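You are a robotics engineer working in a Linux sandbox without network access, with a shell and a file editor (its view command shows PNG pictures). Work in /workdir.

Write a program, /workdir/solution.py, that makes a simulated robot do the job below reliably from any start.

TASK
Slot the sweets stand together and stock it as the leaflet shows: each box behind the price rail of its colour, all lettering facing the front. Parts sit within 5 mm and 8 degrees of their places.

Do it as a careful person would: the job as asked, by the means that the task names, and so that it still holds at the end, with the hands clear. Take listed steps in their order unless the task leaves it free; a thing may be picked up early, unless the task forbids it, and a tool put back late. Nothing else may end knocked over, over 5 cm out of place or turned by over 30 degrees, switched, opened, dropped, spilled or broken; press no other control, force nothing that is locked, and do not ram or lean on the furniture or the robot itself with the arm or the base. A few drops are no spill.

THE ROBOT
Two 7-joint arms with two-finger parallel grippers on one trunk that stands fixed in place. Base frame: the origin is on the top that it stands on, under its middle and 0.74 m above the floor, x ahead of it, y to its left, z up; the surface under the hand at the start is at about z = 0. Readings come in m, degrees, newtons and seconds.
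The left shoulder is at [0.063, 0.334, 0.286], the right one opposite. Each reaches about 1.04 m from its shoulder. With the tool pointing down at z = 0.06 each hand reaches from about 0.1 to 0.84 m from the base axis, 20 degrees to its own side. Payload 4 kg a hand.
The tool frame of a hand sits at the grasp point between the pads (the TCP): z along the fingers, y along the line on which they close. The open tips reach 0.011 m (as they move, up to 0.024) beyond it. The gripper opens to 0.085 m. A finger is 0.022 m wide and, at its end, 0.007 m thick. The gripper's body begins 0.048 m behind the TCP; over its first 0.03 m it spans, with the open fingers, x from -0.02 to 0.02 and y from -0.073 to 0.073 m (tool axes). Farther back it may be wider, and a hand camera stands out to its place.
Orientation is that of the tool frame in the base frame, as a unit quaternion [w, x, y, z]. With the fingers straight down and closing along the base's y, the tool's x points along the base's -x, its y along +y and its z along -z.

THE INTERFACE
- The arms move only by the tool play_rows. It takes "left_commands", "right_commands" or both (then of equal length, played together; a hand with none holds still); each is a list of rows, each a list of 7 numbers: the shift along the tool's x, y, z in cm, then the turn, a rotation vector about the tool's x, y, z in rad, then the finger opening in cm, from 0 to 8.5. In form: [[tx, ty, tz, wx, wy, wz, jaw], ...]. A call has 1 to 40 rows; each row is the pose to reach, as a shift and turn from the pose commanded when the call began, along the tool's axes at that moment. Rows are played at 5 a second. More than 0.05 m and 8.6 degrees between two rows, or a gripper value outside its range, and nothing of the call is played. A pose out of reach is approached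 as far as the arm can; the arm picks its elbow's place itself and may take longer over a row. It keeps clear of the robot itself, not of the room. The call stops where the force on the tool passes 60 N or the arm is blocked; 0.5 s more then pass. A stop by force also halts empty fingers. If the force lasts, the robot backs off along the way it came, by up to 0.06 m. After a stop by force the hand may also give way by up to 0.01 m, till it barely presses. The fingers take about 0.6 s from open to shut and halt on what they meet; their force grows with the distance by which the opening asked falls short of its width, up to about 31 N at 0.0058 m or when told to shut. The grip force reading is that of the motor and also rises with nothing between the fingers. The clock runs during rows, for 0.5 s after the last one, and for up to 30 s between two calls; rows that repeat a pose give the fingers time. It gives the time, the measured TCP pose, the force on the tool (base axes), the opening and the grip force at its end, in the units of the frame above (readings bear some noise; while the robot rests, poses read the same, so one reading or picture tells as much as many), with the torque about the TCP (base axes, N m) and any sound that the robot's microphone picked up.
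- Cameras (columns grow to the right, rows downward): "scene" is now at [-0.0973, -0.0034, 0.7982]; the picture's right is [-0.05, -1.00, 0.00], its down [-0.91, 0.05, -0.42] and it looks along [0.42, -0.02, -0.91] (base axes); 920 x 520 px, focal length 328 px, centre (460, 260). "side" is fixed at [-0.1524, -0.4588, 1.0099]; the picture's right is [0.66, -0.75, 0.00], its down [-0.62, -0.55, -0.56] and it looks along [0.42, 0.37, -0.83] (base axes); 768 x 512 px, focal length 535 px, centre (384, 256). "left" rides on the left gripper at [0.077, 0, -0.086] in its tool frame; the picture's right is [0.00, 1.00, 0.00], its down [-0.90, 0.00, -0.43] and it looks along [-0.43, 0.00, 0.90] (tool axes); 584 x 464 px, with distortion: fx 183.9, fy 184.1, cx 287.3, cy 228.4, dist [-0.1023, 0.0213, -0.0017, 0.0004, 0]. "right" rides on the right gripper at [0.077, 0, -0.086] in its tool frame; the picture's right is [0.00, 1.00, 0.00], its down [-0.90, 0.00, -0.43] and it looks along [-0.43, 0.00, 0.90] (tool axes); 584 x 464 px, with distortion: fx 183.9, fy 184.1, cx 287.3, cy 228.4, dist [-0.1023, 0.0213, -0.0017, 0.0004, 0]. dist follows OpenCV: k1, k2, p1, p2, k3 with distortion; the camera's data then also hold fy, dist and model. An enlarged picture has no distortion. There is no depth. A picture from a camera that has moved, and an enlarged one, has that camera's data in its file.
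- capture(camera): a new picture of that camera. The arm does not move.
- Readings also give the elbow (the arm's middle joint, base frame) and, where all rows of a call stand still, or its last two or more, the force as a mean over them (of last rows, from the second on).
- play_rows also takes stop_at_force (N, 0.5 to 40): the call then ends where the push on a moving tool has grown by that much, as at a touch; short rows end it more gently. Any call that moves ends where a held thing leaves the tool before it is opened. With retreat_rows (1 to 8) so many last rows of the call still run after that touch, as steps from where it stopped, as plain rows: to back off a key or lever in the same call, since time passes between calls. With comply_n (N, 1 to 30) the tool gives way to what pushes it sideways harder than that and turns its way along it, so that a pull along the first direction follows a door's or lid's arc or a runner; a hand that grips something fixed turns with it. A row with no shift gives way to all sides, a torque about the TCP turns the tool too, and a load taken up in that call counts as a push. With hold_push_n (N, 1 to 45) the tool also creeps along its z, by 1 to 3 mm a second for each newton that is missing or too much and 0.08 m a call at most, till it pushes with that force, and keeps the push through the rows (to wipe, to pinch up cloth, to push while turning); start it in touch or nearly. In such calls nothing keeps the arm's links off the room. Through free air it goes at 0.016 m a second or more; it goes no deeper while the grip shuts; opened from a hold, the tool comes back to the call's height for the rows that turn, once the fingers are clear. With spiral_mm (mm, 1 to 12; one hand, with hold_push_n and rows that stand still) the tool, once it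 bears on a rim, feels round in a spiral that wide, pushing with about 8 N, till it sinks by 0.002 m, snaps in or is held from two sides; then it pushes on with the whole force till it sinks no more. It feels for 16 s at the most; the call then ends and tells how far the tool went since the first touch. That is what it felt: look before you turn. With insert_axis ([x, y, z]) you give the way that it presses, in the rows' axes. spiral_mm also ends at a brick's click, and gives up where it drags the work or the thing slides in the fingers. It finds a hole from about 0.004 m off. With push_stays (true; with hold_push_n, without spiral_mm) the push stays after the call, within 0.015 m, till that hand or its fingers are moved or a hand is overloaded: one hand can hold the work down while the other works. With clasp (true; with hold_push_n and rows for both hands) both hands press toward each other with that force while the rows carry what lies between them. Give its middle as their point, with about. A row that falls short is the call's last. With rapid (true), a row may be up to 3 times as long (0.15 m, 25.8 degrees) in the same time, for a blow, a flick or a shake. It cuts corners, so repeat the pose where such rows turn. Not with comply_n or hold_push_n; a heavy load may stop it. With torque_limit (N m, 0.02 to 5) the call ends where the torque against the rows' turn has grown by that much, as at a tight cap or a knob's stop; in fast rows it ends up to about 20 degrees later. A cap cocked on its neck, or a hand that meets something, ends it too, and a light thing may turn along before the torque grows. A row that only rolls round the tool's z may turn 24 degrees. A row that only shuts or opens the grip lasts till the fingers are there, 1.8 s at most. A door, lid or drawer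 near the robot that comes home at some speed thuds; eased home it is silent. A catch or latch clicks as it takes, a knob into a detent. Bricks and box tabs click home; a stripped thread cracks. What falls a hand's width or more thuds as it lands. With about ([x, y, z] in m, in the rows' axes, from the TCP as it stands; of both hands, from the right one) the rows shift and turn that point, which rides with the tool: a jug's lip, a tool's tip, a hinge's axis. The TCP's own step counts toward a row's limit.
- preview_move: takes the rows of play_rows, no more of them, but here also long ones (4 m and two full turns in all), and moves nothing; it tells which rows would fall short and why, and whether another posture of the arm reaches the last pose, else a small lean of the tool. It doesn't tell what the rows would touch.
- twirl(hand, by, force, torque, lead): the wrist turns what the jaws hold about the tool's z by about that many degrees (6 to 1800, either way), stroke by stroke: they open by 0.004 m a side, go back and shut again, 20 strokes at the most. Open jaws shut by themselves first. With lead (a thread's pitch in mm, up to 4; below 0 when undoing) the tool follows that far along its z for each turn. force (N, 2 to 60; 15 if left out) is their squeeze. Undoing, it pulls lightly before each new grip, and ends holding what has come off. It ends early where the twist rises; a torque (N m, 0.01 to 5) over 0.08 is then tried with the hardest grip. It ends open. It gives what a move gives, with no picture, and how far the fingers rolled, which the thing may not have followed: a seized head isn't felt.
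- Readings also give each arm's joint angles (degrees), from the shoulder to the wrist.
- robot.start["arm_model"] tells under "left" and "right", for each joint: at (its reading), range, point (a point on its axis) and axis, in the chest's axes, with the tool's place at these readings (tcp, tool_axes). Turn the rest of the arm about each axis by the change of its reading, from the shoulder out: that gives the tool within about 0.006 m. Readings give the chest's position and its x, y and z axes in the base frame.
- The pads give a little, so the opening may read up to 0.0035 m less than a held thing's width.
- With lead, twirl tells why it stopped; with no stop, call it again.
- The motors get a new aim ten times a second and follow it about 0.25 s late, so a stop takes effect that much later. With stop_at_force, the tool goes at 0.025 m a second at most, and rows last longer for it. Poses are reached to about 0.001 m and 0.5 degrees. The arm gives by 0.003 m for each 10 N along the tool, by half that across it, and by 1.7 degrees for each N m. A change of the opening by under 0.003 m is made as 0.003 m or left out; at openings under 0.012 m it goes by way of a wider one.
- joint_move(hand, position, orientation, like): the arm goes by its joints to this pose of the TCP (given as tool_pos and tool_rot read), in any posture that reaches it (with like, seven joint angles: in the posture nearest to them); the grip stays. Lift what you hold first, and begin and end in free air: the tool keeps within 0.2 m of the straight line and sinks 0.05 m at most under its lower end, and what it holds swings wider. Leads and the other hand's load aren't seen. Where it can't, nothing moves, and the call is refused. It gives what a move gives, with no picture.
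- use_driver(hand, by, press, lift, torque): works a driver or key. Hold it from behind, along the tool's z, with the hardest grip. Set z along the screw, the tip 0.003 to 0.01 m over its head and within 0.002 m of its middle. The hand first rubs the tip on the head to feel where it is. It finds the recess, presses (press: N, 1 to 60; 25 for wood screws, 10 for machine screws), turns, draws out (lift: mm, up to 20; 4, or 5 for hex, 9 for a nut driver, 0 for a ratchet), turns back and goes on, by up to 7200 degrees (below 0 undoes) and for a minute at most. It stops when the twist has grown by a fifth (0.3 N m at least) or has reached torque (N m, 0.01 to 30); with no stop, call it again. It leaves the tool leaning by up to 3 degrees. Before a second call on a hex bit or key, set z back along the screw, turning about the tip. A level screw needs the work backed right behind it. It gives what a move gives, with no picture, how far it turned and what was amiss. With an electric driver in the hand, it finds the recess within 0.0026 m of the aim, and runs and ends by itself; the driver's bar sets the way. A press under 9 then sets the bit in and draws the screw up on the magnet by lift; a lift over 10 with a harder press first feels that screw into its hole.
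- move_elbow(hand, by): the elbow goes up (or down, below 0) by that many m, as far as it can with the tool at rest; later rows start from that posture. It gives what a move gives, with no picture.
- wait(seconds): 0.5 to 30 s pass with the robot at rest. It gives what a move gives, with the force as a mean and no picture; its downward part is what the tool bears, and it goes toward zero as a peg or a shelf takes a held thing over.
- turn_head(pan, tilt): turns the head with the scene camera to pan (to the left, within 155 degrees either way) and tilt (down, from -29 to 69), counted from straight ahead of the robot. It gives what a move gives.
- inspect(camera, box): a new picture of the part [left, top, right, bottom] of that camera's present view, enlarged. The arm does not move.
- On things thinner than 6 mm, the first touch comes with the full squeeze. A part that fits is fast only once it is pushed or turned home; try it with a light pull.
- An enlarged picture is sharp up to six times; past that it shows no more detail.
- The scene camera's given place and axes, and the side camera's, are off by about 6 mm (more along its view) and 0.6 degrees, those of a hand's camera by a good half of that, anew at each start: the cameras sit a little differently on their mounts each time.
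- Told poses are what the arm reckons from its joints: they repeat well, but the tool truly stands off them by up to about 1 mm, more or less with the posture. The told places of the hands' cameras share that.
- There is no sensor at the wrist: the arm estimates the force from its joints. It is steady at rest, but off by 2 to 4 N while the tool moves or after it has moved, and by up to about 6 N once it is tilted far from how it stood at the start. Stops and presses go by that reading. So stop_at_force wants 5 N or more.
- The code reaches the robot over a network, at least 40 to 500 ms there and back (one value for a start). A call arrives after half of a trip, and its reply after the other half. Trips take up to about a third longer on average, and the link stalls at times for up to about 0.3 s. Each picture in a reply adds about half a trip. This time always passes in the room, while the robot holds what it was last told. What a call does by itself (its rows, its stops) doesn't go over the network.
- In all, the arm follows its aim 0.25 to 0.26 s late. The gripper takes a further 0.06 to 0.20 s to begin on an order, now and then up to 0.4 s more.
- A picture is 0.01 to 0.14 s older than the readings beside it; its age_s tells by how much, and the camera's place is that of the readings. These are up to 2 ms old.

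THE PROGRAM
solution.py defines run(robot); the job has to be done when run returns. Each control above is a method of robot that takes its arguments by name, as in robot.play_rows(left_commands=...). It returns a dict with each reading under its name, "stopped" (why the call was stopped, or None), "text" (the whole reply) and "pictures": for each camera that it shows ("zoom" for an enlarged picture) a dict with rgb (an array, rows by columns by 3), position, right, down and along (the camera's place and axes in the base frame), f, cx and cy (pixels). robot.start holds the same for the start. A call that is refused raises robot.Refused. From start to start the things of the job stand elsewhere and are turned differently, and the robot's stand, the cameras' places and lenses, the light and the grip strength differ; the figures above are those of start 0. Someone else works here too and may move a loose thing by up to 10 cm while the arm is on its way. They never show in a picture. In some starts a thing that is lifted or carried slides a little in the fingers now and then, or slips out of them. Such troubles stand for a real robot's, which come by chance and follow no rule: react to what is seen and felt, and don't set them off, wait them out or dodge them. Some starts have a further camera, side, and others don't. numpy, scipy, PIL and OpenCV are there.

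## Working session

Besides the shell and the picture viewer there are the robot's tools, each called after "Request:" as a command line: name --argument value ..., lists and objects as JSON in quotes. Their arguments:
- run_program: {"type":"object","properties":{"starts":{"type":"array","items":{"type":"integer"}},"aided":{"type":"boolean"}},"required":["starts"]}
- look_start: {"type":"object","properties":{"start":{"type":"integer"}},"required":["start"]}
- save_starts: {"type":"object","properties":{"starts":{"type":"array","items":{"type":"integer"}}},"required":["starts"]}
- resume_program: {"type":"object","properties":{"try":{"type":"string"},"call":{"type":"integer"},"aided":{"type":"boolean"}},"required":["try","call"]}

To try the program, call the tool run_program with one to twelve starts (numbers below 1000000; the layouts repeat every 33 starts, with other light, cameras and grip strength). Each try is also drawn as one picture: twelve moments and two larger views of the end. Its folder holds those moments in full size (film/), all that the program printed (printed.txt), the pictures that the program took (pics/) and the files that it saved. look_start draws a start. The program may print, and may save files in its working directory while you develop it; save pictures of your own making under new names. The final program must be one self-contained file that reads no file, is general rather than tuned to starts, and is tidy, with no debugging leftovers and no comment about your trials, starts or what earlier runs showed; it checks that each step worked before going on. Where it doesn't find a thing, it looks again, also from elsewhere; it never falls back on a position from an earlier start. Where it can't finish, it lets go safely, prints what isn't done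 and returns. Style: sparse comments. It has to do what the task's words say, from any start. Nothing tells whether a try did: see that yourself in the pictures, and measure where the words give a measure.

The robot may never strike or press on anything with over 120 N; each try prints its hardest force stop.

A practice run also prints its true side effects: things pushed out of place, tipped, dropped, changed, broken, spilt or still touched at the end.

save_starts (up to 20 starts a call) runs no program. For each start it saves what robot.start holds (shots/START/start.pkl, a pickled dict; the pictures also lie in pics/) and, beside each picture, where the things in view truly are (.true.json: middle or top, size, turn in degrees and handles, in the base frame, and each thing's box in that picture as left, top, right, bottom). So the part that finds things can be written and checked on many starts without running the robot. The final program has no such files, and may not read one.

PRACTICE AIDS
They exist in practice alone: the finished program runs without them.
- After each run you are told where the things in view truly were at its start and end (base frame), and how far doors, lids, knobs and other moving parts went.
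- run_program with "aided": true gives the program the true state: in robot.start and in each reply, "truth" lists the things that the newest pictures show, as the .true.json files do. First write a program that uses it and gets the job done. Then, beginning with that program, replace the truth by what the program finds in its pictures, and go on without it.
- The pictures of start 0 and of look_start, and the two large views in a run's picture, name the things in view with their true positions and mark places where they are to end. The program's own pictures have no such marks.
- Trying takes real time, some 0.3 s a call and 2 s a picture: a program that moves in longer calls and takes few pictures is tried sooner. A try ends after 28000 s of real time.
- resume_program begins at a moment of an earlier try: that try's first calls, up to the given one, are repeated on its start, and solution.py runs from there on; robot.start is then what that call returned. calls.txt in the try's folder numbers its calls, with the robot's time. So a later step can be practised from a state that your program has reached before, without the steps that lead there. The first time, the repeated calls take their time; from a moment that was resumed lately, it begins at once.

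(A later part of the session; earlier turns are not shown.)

View /workdir/m.png

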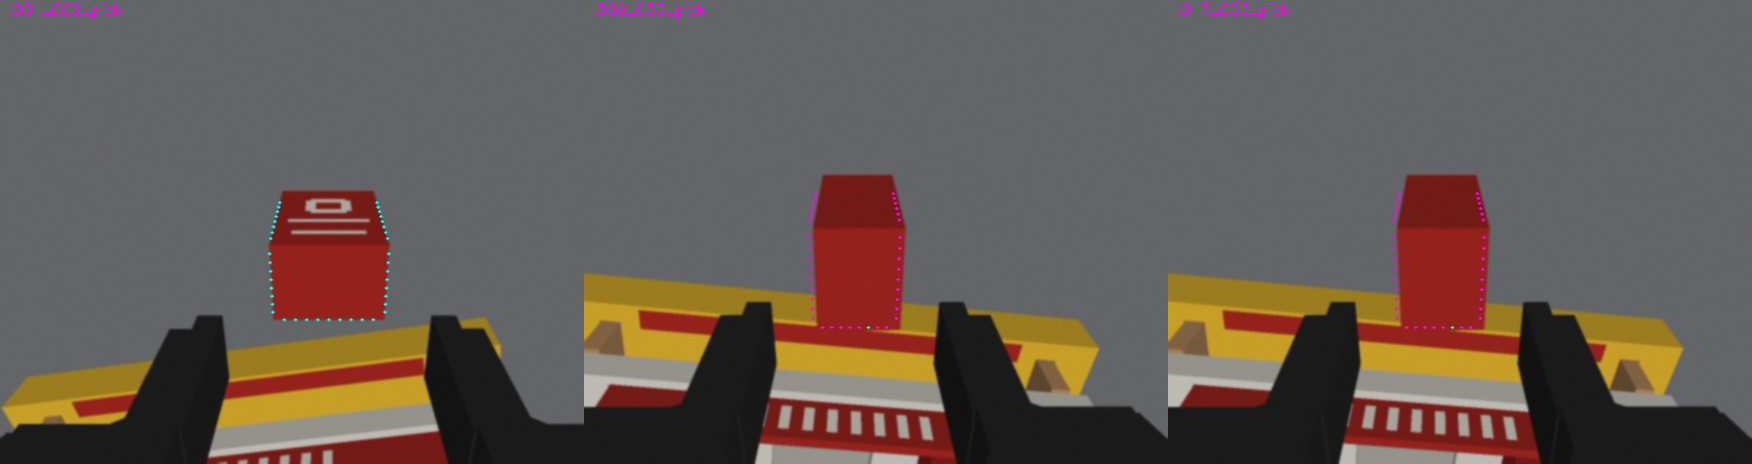

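```bash
cd /workdir && ls && wc -l src/*.py && cat src/p1_geom.py
```

```text
a.txt
b.txt
base_lib.py
bases.pkl
build.py
cases
cases.py
cases_make.py
cshow.py
ctest.py
dbg.py
droptest.py
ed.py
fake.py
fk.sh
lastrun.sh
lay.py
lf.sh
lg.sh
m.png
m0.png
m1.png
m18.png
m9.png
m_base.py
m_hand.py
m_room.py
m_shelf.py
m_side.py
m_side2.py
m_side3.py
meas.py
mont.py
old
out
pics
replay.py
runs
shots
sol.py
solution.py
src
start0
t_cart.py
t_cart2.py
t_det.py
t_grab.py
t_ik.py
t_ink.py
t_leaf.py
t_lean.py
t_mast.py
t_over.py
t_plan.py
t_px.py
t_red.py
t_stock.py
t_tan.py
t_top.py
t_track.py
t_why.py
t_x.py
tr.py
tr_start12.pkl
tr_start16.pkl
xb.pkl
    41 src/dev.py
   397 src/p1_geom.py
   523 src/p2_vision.py
   135 src/p3_robot.py
   301 src/p4_plan.py
   534 src/p5_job.py
   553 src/p6_job.py
     8 src/p9_run.py
  2492 total
"""Assembles and stocks the sweets stand. Lengths are in mm, angles in degrees, poses are 4x4 matrices."""
import itertools
from collections import namedtuple
from contextlib import suppress

import cv2
import numpy as np
from numpy.linalg import inv, norm
from scipy import ndimage
from scipy.spatial.transform import Rotation

HANDS = ('left', 'right')
X, Y, Z = np.eye(3)
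RANDOM = np.random.default_rng(0)


# ---------------------------------------------------------------- geometry

def pose(p=(0, 0, 0), R=None):
    T = np.eye(4)
    T[:3, 3] = p
    if R is not None:
        T[:3, :3] = R
    return T


def shift(x=0., y=0., z=0.):
    return pose((x, y, z))


def turn(axis, angle):
    return pose(R=Rotation.from_rotvec(np.radians(angle) * np.asarray(axis, float)).as_matrix())


def twist(v):
    """Pose (or poses) from a shift and a rotation vector."""
    v = np.asarray(v, float)
    T = np.zeros(v.shape[:-1] + (4, 4))
    T[..., :3, :3] = Rotation.from_rotvec(np.radians(v[..., 3:])).as_matrix()
    T[..., :3, 3] = v[..., :3]
    T[..., 3, 3] = 1
    return T


def untwist(T):
    return np.r_[T[:3, 3], np.degrees(Rotation.from_matrix(T[:3, :3]).as_rotvec())]


def apart(A, B):
    v = untwist(inv(A) @ B)
    return norm(v[:3]), norm(v[3:])


def apply(T, P):
    return np.asarray(P, float) @ T[:3, :3].T + T[:3, 3]


def unit(v):
    return v / np.maximum(norm(v, axis=-1, keepdims=True), 1e-9)


def aligning(a, b):
    """The least turn that takes the direction a to b."""
    return turn(unit(np.cross(a, b)), np.degrees(np.arctan2(norm(np.cross(a, b)), a @ b)))


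def heading(T):
    return np.degrees(np.arctan2(T[1, 0] - T[0, 1], T[0, 0] + T[1, 1]))


def flat(x, y, z, yaw):
    return shift(x, y, z) @ turn(Z, yaw)


def chain(a, b, n):
    """Spheres (x, y, z, radius) from a to b."""
    return np.linspace(np.asarray(a, float), np.asarray(b, float), n, axis=-2)


class Solid:
    """A set of oriented boxes."""

    def __init__(self, c, R, h):
        self.c, self.R, self.h = c, R, h

    @classmethod
    def of(cls, *spans):
        s = np.array(spans, float).reshape(-1, 3, 2)
        return cls(s.mean(2), np.tile(np.eye(3), (len(s), 1, 1)), abs(s[..., 1] - s[..., 0]) / 2)

    @classmethod
    def join(cls, solids):
        solids = [cls.of(), *solids]
        return cls(*(np.concatenate([getattr(s, k) for s in solids]) for k in 'cRh'))

    def at(self, T):
        T = np.reshape(T, (-1, 1, 4, 4))
        c = (T[..., :3, :3] @ self.c[..., None])[..., 0] + T[..., :3, 3]
        return Solid(c.reshape(-1, 3), (T[..., :3, :3] @ self.R).reshape(-1, 3, 3), np.tile(self.h, (len(T), 1)))

    def grown(self, by):
        return Solid(self.c, self.R, np.maximum(self.h + by, .1))

    def corners(self):
        signs = np.array(list(itertools.product((-1, 1), repeat=3)))
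        return (self.c[:, None] + (signs * self.h[:, None]) @ self.R.transpose(0, 2, 1)).reshape(-1, 3)

    def local(self, P):
        return (P[None] - self.c[:, None]) @ self.R

    def distance(self, P):
        """Signed distance of each point from each box."""
        q = abs(self.local(P)) - self.h[:, None]
        return norm(np.maximum(q, 0), axis=2) + np.minimum(q.max(2), 0)

    def gap_to_spheres(self, S):
        return (self.distance(S[:, :3]) - S[:, 3]).min(initial=np.inf)

    def gaps(self, other, enough=40.):
        """The gap to each of the other's boxes."""
        out = np.full(len(other.c), float(enough))
        j, i = np.nonzero(other.distance(self.c) - norm(self.h, axis=1) < enough)
        if len(i):
            A, B = self.R[i], other.R[j]
            a, b = A.transpose(0, 2, 1), B.transpose(0, 2, 1)
            axes = np.concatenate([a, b, unit(np.cross(a[:, :, None], b[:, None]).reshape(-1, 9, 3))], 1)
            sep = (abs(axes @ (other.c[j] - self.c[i])[..., None]) - abs(axes @ A) @ self.h[i][..., None]
                   - abs(axes @ B) @ other.h[j][..., None])[..., 0]
            sep[norm(axes, axis=2) < .5] = -np.inf
            np.minimum.at(out, j, sep.max(1))
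        return out

    def gap(self, other, enough=40.):
        return self.gaps(other, enough).min(initial=enough)

    def entry(self, eye, P):
        """The share of the way from the eye to each point at which the first box is met."""
        if len(P) > 2000:
            return np.concatenate([self.entry(eye, P[i:i + 2000]) for i in range(0, len(P), 2000)])
        o = self.local(eye[None])
        d = self.local(P) - o
        d = np.where(abs(d) < 1e-9, 1e-9, d)
        mid, half = -o / d, self.h[:, None] / abs(d)
        near, far = (mid - half).max(2), (mid + half).min(2)
        return np.where((near < far) & (near > 0), near, 1).min(0, initial=1)

    def hides(self, eye, P):
        return self.entry(eye, P) < 1

    def skin(self, count):
        """Points spread evenly over the surface of these upright boxes, and the normals there."""
        areas = np.tile(self.h.prod(1, keepdims=True) / self.h, 2).ravel()
        box, face = np.divmod(RANDOM.choice(len(areas), 6 * count, p=areas / areas.sum()), 6)
        normals = np.vstack([np.eye(3), -np.eye(3)])[face]
        P = self.c[box] + self.h[box] * np.where(normals, normals, RANDOM.uniform(-1, 1, normals.shape))
        outer = np.flatnonzero((self.distance(P + .1 * normals) > 0).all(0) & ((self.distance(P) < .01).argmax(0) == box))
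        return P[outer[:count]], normals[outer[:count]]


def spheres_hide(S, eye, P):
    d = P - eye
    length = norm(d, axis=1)
    c = S[:, :3] - eye
    along = np.clip(c @ (d / length[:, None]).T, 0, length)
    return (((c ** 2).sum(1)[:, None] - along ** 2 < S[:, 3:] ** 2) & (along > 0)).any(0)


def sphere_gaps(A, B):
    """The gap from the spheres A to each of the spheres B."""
    return (norm(A[:, None, :3] - B[:, :3], axis=2) - A[:, 3:] - B[:, 3]).min(0)


# ---------------------------------------------------------------- the parts
# Each part's frame is the stand's: x from the front to the back, z up, the origin in the middle of its foot.
# An edge is its two ends, the normals of its two faces and the widths of those faces.

BASE_TOP, SLOT_DEPTH, SIDE_Y = 22., 12., 98.
STEP_X, STEP_Z, TAB_HEIGHT = (-72., -12., 48.), (30., 66., 102.), 15.
POST_X, POST_TOP, HEADER_FOOT = 91., 200., 170.
SHELF_TOP, GROOVE_X, GROOVE_DEPTH = 12., -21.5, 8.
POCKET_X, POCKET_PITCH, POCKET_DEPTH = 5., 62., 6.
ROW_COLOURS = ('red', 'green', 'blue')


def edge(a, b, n1, n2, w1, w2):
    return np.r_[a, b, n1, n2, w1, w2]


def prism(outline, u, v, thickness):
    """Edges of a plate whose outline runs counter-clockwise in the u-v plane."""
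    P = np.array(outline, float) @ [u, v]
    w = np.cross(u, v)
    d = np.roll(P, -1, 0) - P
    n, length, half = np.cross(unit(d), w), norm(d, axis=1), w * thickness / 2
    edges = []
    for i, p in enumerate(P):
        if length[i] > 5:
            edges += [edge(p + s * half, p + d[i] + s * half, n[i], s * w, thickness, 20) for s in (-1, 1)]
        if np.cross(d[i - 1], d[i]) @ w > 0:
            edges.append(edge(p - half, p + half, n[i - 1], n[i], length[i - 1], length[i]))
    return edges


def block(x, y, z, rounded=0.):
    x, z = x / 2 - rounded, z - rounded
    return prism([(-x, rounded), (x, rounded), (x, z), (-x, z)], X, Z, y - 2 * rounded)


def rim(x0, x1, y0, y1, z, depth):
    """Edges round a recess in a top face; one without depth is a printed patch."""
    P = np.array([(x0, y0, z), (x1, y0, z), (x1, y1, z), (x0, y1, z)], float)
    return [edge(a, b, Z, np.cross(Z, unit(b - a)), 20, depth) for a, b in zip(P, np.roll(P, -1, 0))]


def side_outline():
    out = [(-102, 0), (102, 0), (102, POST_TOP), (96.8, POST_TOP), (94.3, 196), (94.3, 185), (87.7, 185),
           (87.7, 196), (85.2, POST_TOP), (80, POST_TOP), (80, STEP_Z[2])]
    for x, z, below in zip(STEP_X[::-1], STEP_Z[::-1], (STEP_Z[1], STEP_Z[0], None)):
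        top = z + TAB_HEIGHT
        out += [(x + 8, z), (x + 8, top - 1.5), (x + 6.5, top), (x - 6.5, top), (x - 8, top - 1.5), (x - 8, z),
                (x - 30, z)] + ([(x - 30, below)] if below else [])
    return out


def header_outline():
    out = [(-115, 0)]
    for y in (-SIDE_Y, SIDE_Y):
        out += [(y - 6.8, 0), (y - 4.8, 3), (y - 4.8, 15), (y + 4.8, 15), (y + 4.8, 3), (y + 6.8, 0)]
    return out + [(115, 0), (115, 62), (-115, 62)]


class Shape:
    def __init__(self, edges, *spans, creased=True):
        self.creased = creased
        self.solid = Solid.of(*spans)
        corners = self.solid.corners()
        self.size = np.ptp(corners, axis=0)
        self.centre = corners.min(0) + self.size / 2
        self.flips = [pose(self.centre) @ turn(axis, 180) @ pose(-self.centre) for axis in (np.zeros(3), X, Y, Z)]
        self.per_mm = np.r_[1, 1, 1, np.degrees(2.5 / np.sqrt(self.size @ self.size - self.size ** 2))]
        edges = np.array(edges)
        lengths = norm(edges[:, 3:6] - edges[:, :3], axis=1)
        counts = np.clip(np.round(1.4 * np.sqrt(lengths)), 3, 18).astype(int)
        t = np.concatenate([(np.arange(n) + 1) / (n + 1) for n in counts])[:, None]
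        e = np.repeat(edges, counts, 0)
        self.points = e[:, :3] * (1 - t) + e[:, 3:6] * t
        self.along = unit(e[:, 3:6] - e[:, :3])
        self.normals = e[:, 6:12].reshape(-1, 2, 3)
        self.widths = e[:, 12:]
        self.index = np.repeat(np.arange(len(edges)), counts)  #D
        self.edges = edges  #D


SHAPES = {
    'base': Shape(block(224, 240, BASE_TOP) + rim(-110, -100, -85, 85, BASE_TOP, 0)
                  + [e for y in (-SIDE_Y, SIDE_Y) for e in rim(-102.7, 102.7, y - 4.6, y + 4.6, BASE_TOP, SLOT_DEPTH)],
                  (-112, 112, -120, 120, 0, BASE_TOP)),
    'side': Shape(prism(side_outline(), X, Z, 8),
                  *[(x - 30, 102, -4, 4, 0, z) for x, z in zip(STEP_X, STEP_Z)],
                  *[(x - 8, x + 8, -4, 4, z, z + TAB_HEIGHT) for x, z in zip(STEP_X, STEP_Z)],
                  (80, 102, -4, 4, 102, 185), (80, 86, -4, 4, 185, POST_TOP), (96, 102, -4, 4, 185, POST_TOP)),
    'shelf': Shape(block(56, 220, SHELF_TOP) + rim(-24, -19, -85.7, 85.7, SHELF_TOP, GROOVE_DEPTH)
                   + [e for y in (-SIDE_Y, SIDE_Y) for e in rim(-8.7, 8.7, y - 4.75, y + 4.75, SHELF_TOP, SHELF_TOP)]
                   + [e for y in (-POCKET_PITCH, 0, POCKET_PITCH)
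                      for e in rim(-11.15, 21.15, y - 21.15, y + 21.15, SHELF_TOP, POCKET_DEPTH)],
                   (-28, 28, -110, 110, 0, SHELF_TOP)),
    'header': Shape(prism(header_outline(), Y, Z, 5), (-2.5, 2.5, -115, 115, 15, 62), (-2.5, 2.5, -91, 91, 0, 15),
                    (-2.5, 2.5, -115, -105, 0, 15), (-2.5, 2.5, 105, 115, 0, 15)),
    'rail': Shape(block(4, 170, 26), (-2, 2, -85, 85, 0, 26)),
    'box': Shape(block(30, 40, 56, .45), (-15, 15, -20, 20, 0, 56), creased=False),
    'carton': Shape(block(146, 198, 126), (-73, 73, -99, 99, 0, 126), creased=False),
    'leaflet': Shape(block(3, 420, 310), (-1.5, 60, -210, 210, 0, 310), creased=False),
}


class Part:
    def __init__(self, kind, colour, T):
        self.kind, self.colour, self.T = kind, colour, T
        self.shape = SHAPES[kind]
        self.seat, self.stray, self.amount = None, False, 0

    def __str__(self):
        return f'{self.colour} {self.kind}'

    def solid(self):
        return self.shape.solid.at(self.T)

    def centre(self):
        return apply(self.T, self.shape.centre)

    def fallen(self):
        return self.T[2, 2] < .95


# ---------------------------------------------------------------- the robot's body

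MAST = np.vstack([chain((0, 0, 5, 49), (0, 0, 55, 49), 3), chain((0, 0, 85, 38), (-8, 0, 120, 22), 3),
                  chain((-12, 0, 135, 22), (-155, 0, 740, 27), 26), [(-130, 0, 820, 90)]])
MAST_PLATE = Solid.of((-110, 68, -27, 27, 82, 113))
WRIST = np.array((0, 0, -309.))


def tip_reach(width):
    """How far the fingertips stand beyond the tool's origin at this opening."""
    return np.interp(width, (24, 40, 56, 70, 85), (24, 22.5, 20, 16.5, 11))


def hand_solid(width):
    w, tip = width / 2, tip_reach(width)
    ky, kz = (np.interp(width, (0, 24, 40, 56, 85), v) for v in ((62, 66, 67.5, 68.5, 69), (-62, -69, -74, -79, -87)))
    spans = [(-19.5, 19.5, -25, 25, -70, -46), (-19.5, 19.5, -42, 42, -100, -62), (-38, 38, -38, 38, -170, -100),
             (-55, -31, -15, 15, -120, -83), (64, 100, -14, 14, -115, -83), (35, 70, -10, 10, -125, -100),
             (35, 80, -47, 47, -170, -135)]
    links = []
    for s in (-1, 1):
        spans += [(-11, 11, s * w, s * (w + 7.5), tip - 8, tip), (-11, 11, s * w, s * (w + 13), tip - 40, tip - 6),
                  (-14, 14, s * w, s * (w + 30), tip - 54, tip - 40), (-14, 14, s * 20, s * (ky - 3), kz - 9, kz + 6)]
        for half, (y0, z0), (y1, z1) in ((14, (w + 25, tip - 48), (ky - 7, kz)), (19.5, (w + 8, tip - 50), (13, -63))):
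            slant = turn(X, -s * np.degrees(np.arctan2(y1 - y0, z1 - z0)))
            bar = Solid.of((-half, half, -7, 7, -5, np.hypot(y1 - y0, z1 - z0) + 4))
            links.append(bar.at(shift(0, s * y0, z0) @ slant))
    return Solid.join([Solid.of(*spans), *links])


class Kinematics:
    def __init__(self, start, hand):
        model = start['arm_model'][hand]
        chest = pose(1000 * np.array(start['chest position']), np.array(start['chest axes']).T)
        self.zero = np.array(model['at'])
        self.limit = np.array(model['range'])
        self.points = apply(chest, 1000 * np.array(model['point']))
        self.axes = unit(np.array(model['axis']) @ chest[:3, :3].T)
        self.hats = np.array([np.cross(np.eye(3), a) for a in self.axes])
        self.tool = chest @ pose(1000 * np.array(model['tcp']),
                                 Rotation.from_matrix(np.array(model['tool_axes']).T).as_matrix())

    def forward(self, q):
        """Tool poses, joint points and joint axes for rows of joint angles."""
        d = np.radians(np.atleast_2d(q) - self.zero)[..., None, None]
        steps = np.eye(3) + np.sin(d) * self.hats + (1 - np.cos(d)) * (self.hats @ self.hats)
        M = np.tile(np.eye(4), (len(d), 1, 1))
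        P, A = np.empty((2, len(d), 7, 3))
        for i in range(7):
            P[:, i] = M[:, :3, :3] @ self.points[i] + M[:, :3, 3]
            A[:, i] = M[:, :3, :3] @ self.axes[i]
            M[:, :3, :3] = M[:, :3, :3] @ steps[:, i]
            M[:, :3, 3] = P[:, i] - M[:, :3, :3] @ self.points[i]
        return M @ self.tool, P, A

    def solve(self, T, q, keep_swivel=False, rounds=14):
        """Joint angles near q that reach T, and whether they do."""
        q = np.array(q, float, ndmin=2)
        for _ in range(rounds):
            now, P, A = self.forward(q)
            spin = Rotation.from_matrix(T[..., :3, :3] @ now[:, :3, :3].transpose(0, 2, 1)).as_rotvec()
            e = np.c_[T[..., :3, 3] - now[:, :3, 3], 300 * spin]
            if abs(e).max() < .1:
                break
            J = np.concatenate([np.cross(A, now[:, None, :3, 3] - P), 300 * A], 2)
            if keep_swivel:
                J[:, 2] = 0
            step = (J @ np.linalg.solve(J.transpose(0, 2, 1) @ J + 30 * np.eye(6), e[..., None]))[..., 0]
            q += np.degrees(step * np.minimum(1, .6 / np.maximum(abs(step).max(1, keepdims=True), 1e-9)))
        return q, norm(e, axis=1) < .5

    def margin(self, q):
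        """Degrees to the nearest joint limit or stretched-out elbow."""
        q = np.atleast_2d(q)
        return np.minimum(np.minimum(q - self.limit[:, 0], self.limit[:, 1] - q).min(1), q[:, 3] - 12)

    def spans(self, T):
        return 245 < norm(apply(T, WRIST) - self.points[1]) < 728

    def postures(self, T):
        if not self.spans(T):
            return np.zeros((0, 7))
        wrist = apply(T, WRIST) - self.points[1]
        swivels = np.array([0, -20, 20, -40, 40, -65, 65])
        q = np.tile([np.degrees(np.arctan2(wrist[1], wrist[0])) * np.sign(self.axes[0, 2]), 20, 0, 95, 0, 60, 0],
                    (len(swivels), 1))
        q[:, 2] = swivels
        now, _, A = self.forward(q)
        x = now[:, :3, 0]
        q[:, 6] = np.degrees(np.arctan2((np.cross(x, T[:3, 0]) * A[:, 6]).sum(1), x @ T[:3, 0]))
        q, ok = self.solve(T, q, keep_swivel=True)
        q = (q[ok] + 180) % 360 - 180
        return q[self.margin(q) > 3]

    def spheres(self, q):
        """The column, the upper arm, the forearm and the wrist as spheres, for each row of q."""
        P = self.forward(q)[1]

        def at(i, r):
            return np.c_[P[:, i], np.full(len(P), r)]
        foot = at(0, 48) * (1, 1, 0, 1)
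        return np.concatenate([chain(foot, at(0, 48), 5), chain(at(0, 50), at(1, 64), 4), chain(at(1, 54), at(3, 54), 10),
                               chain(at(3, 52), at(5, 46), 8), chain(at(5, 48), at(6, 44), 5)], 1)
```

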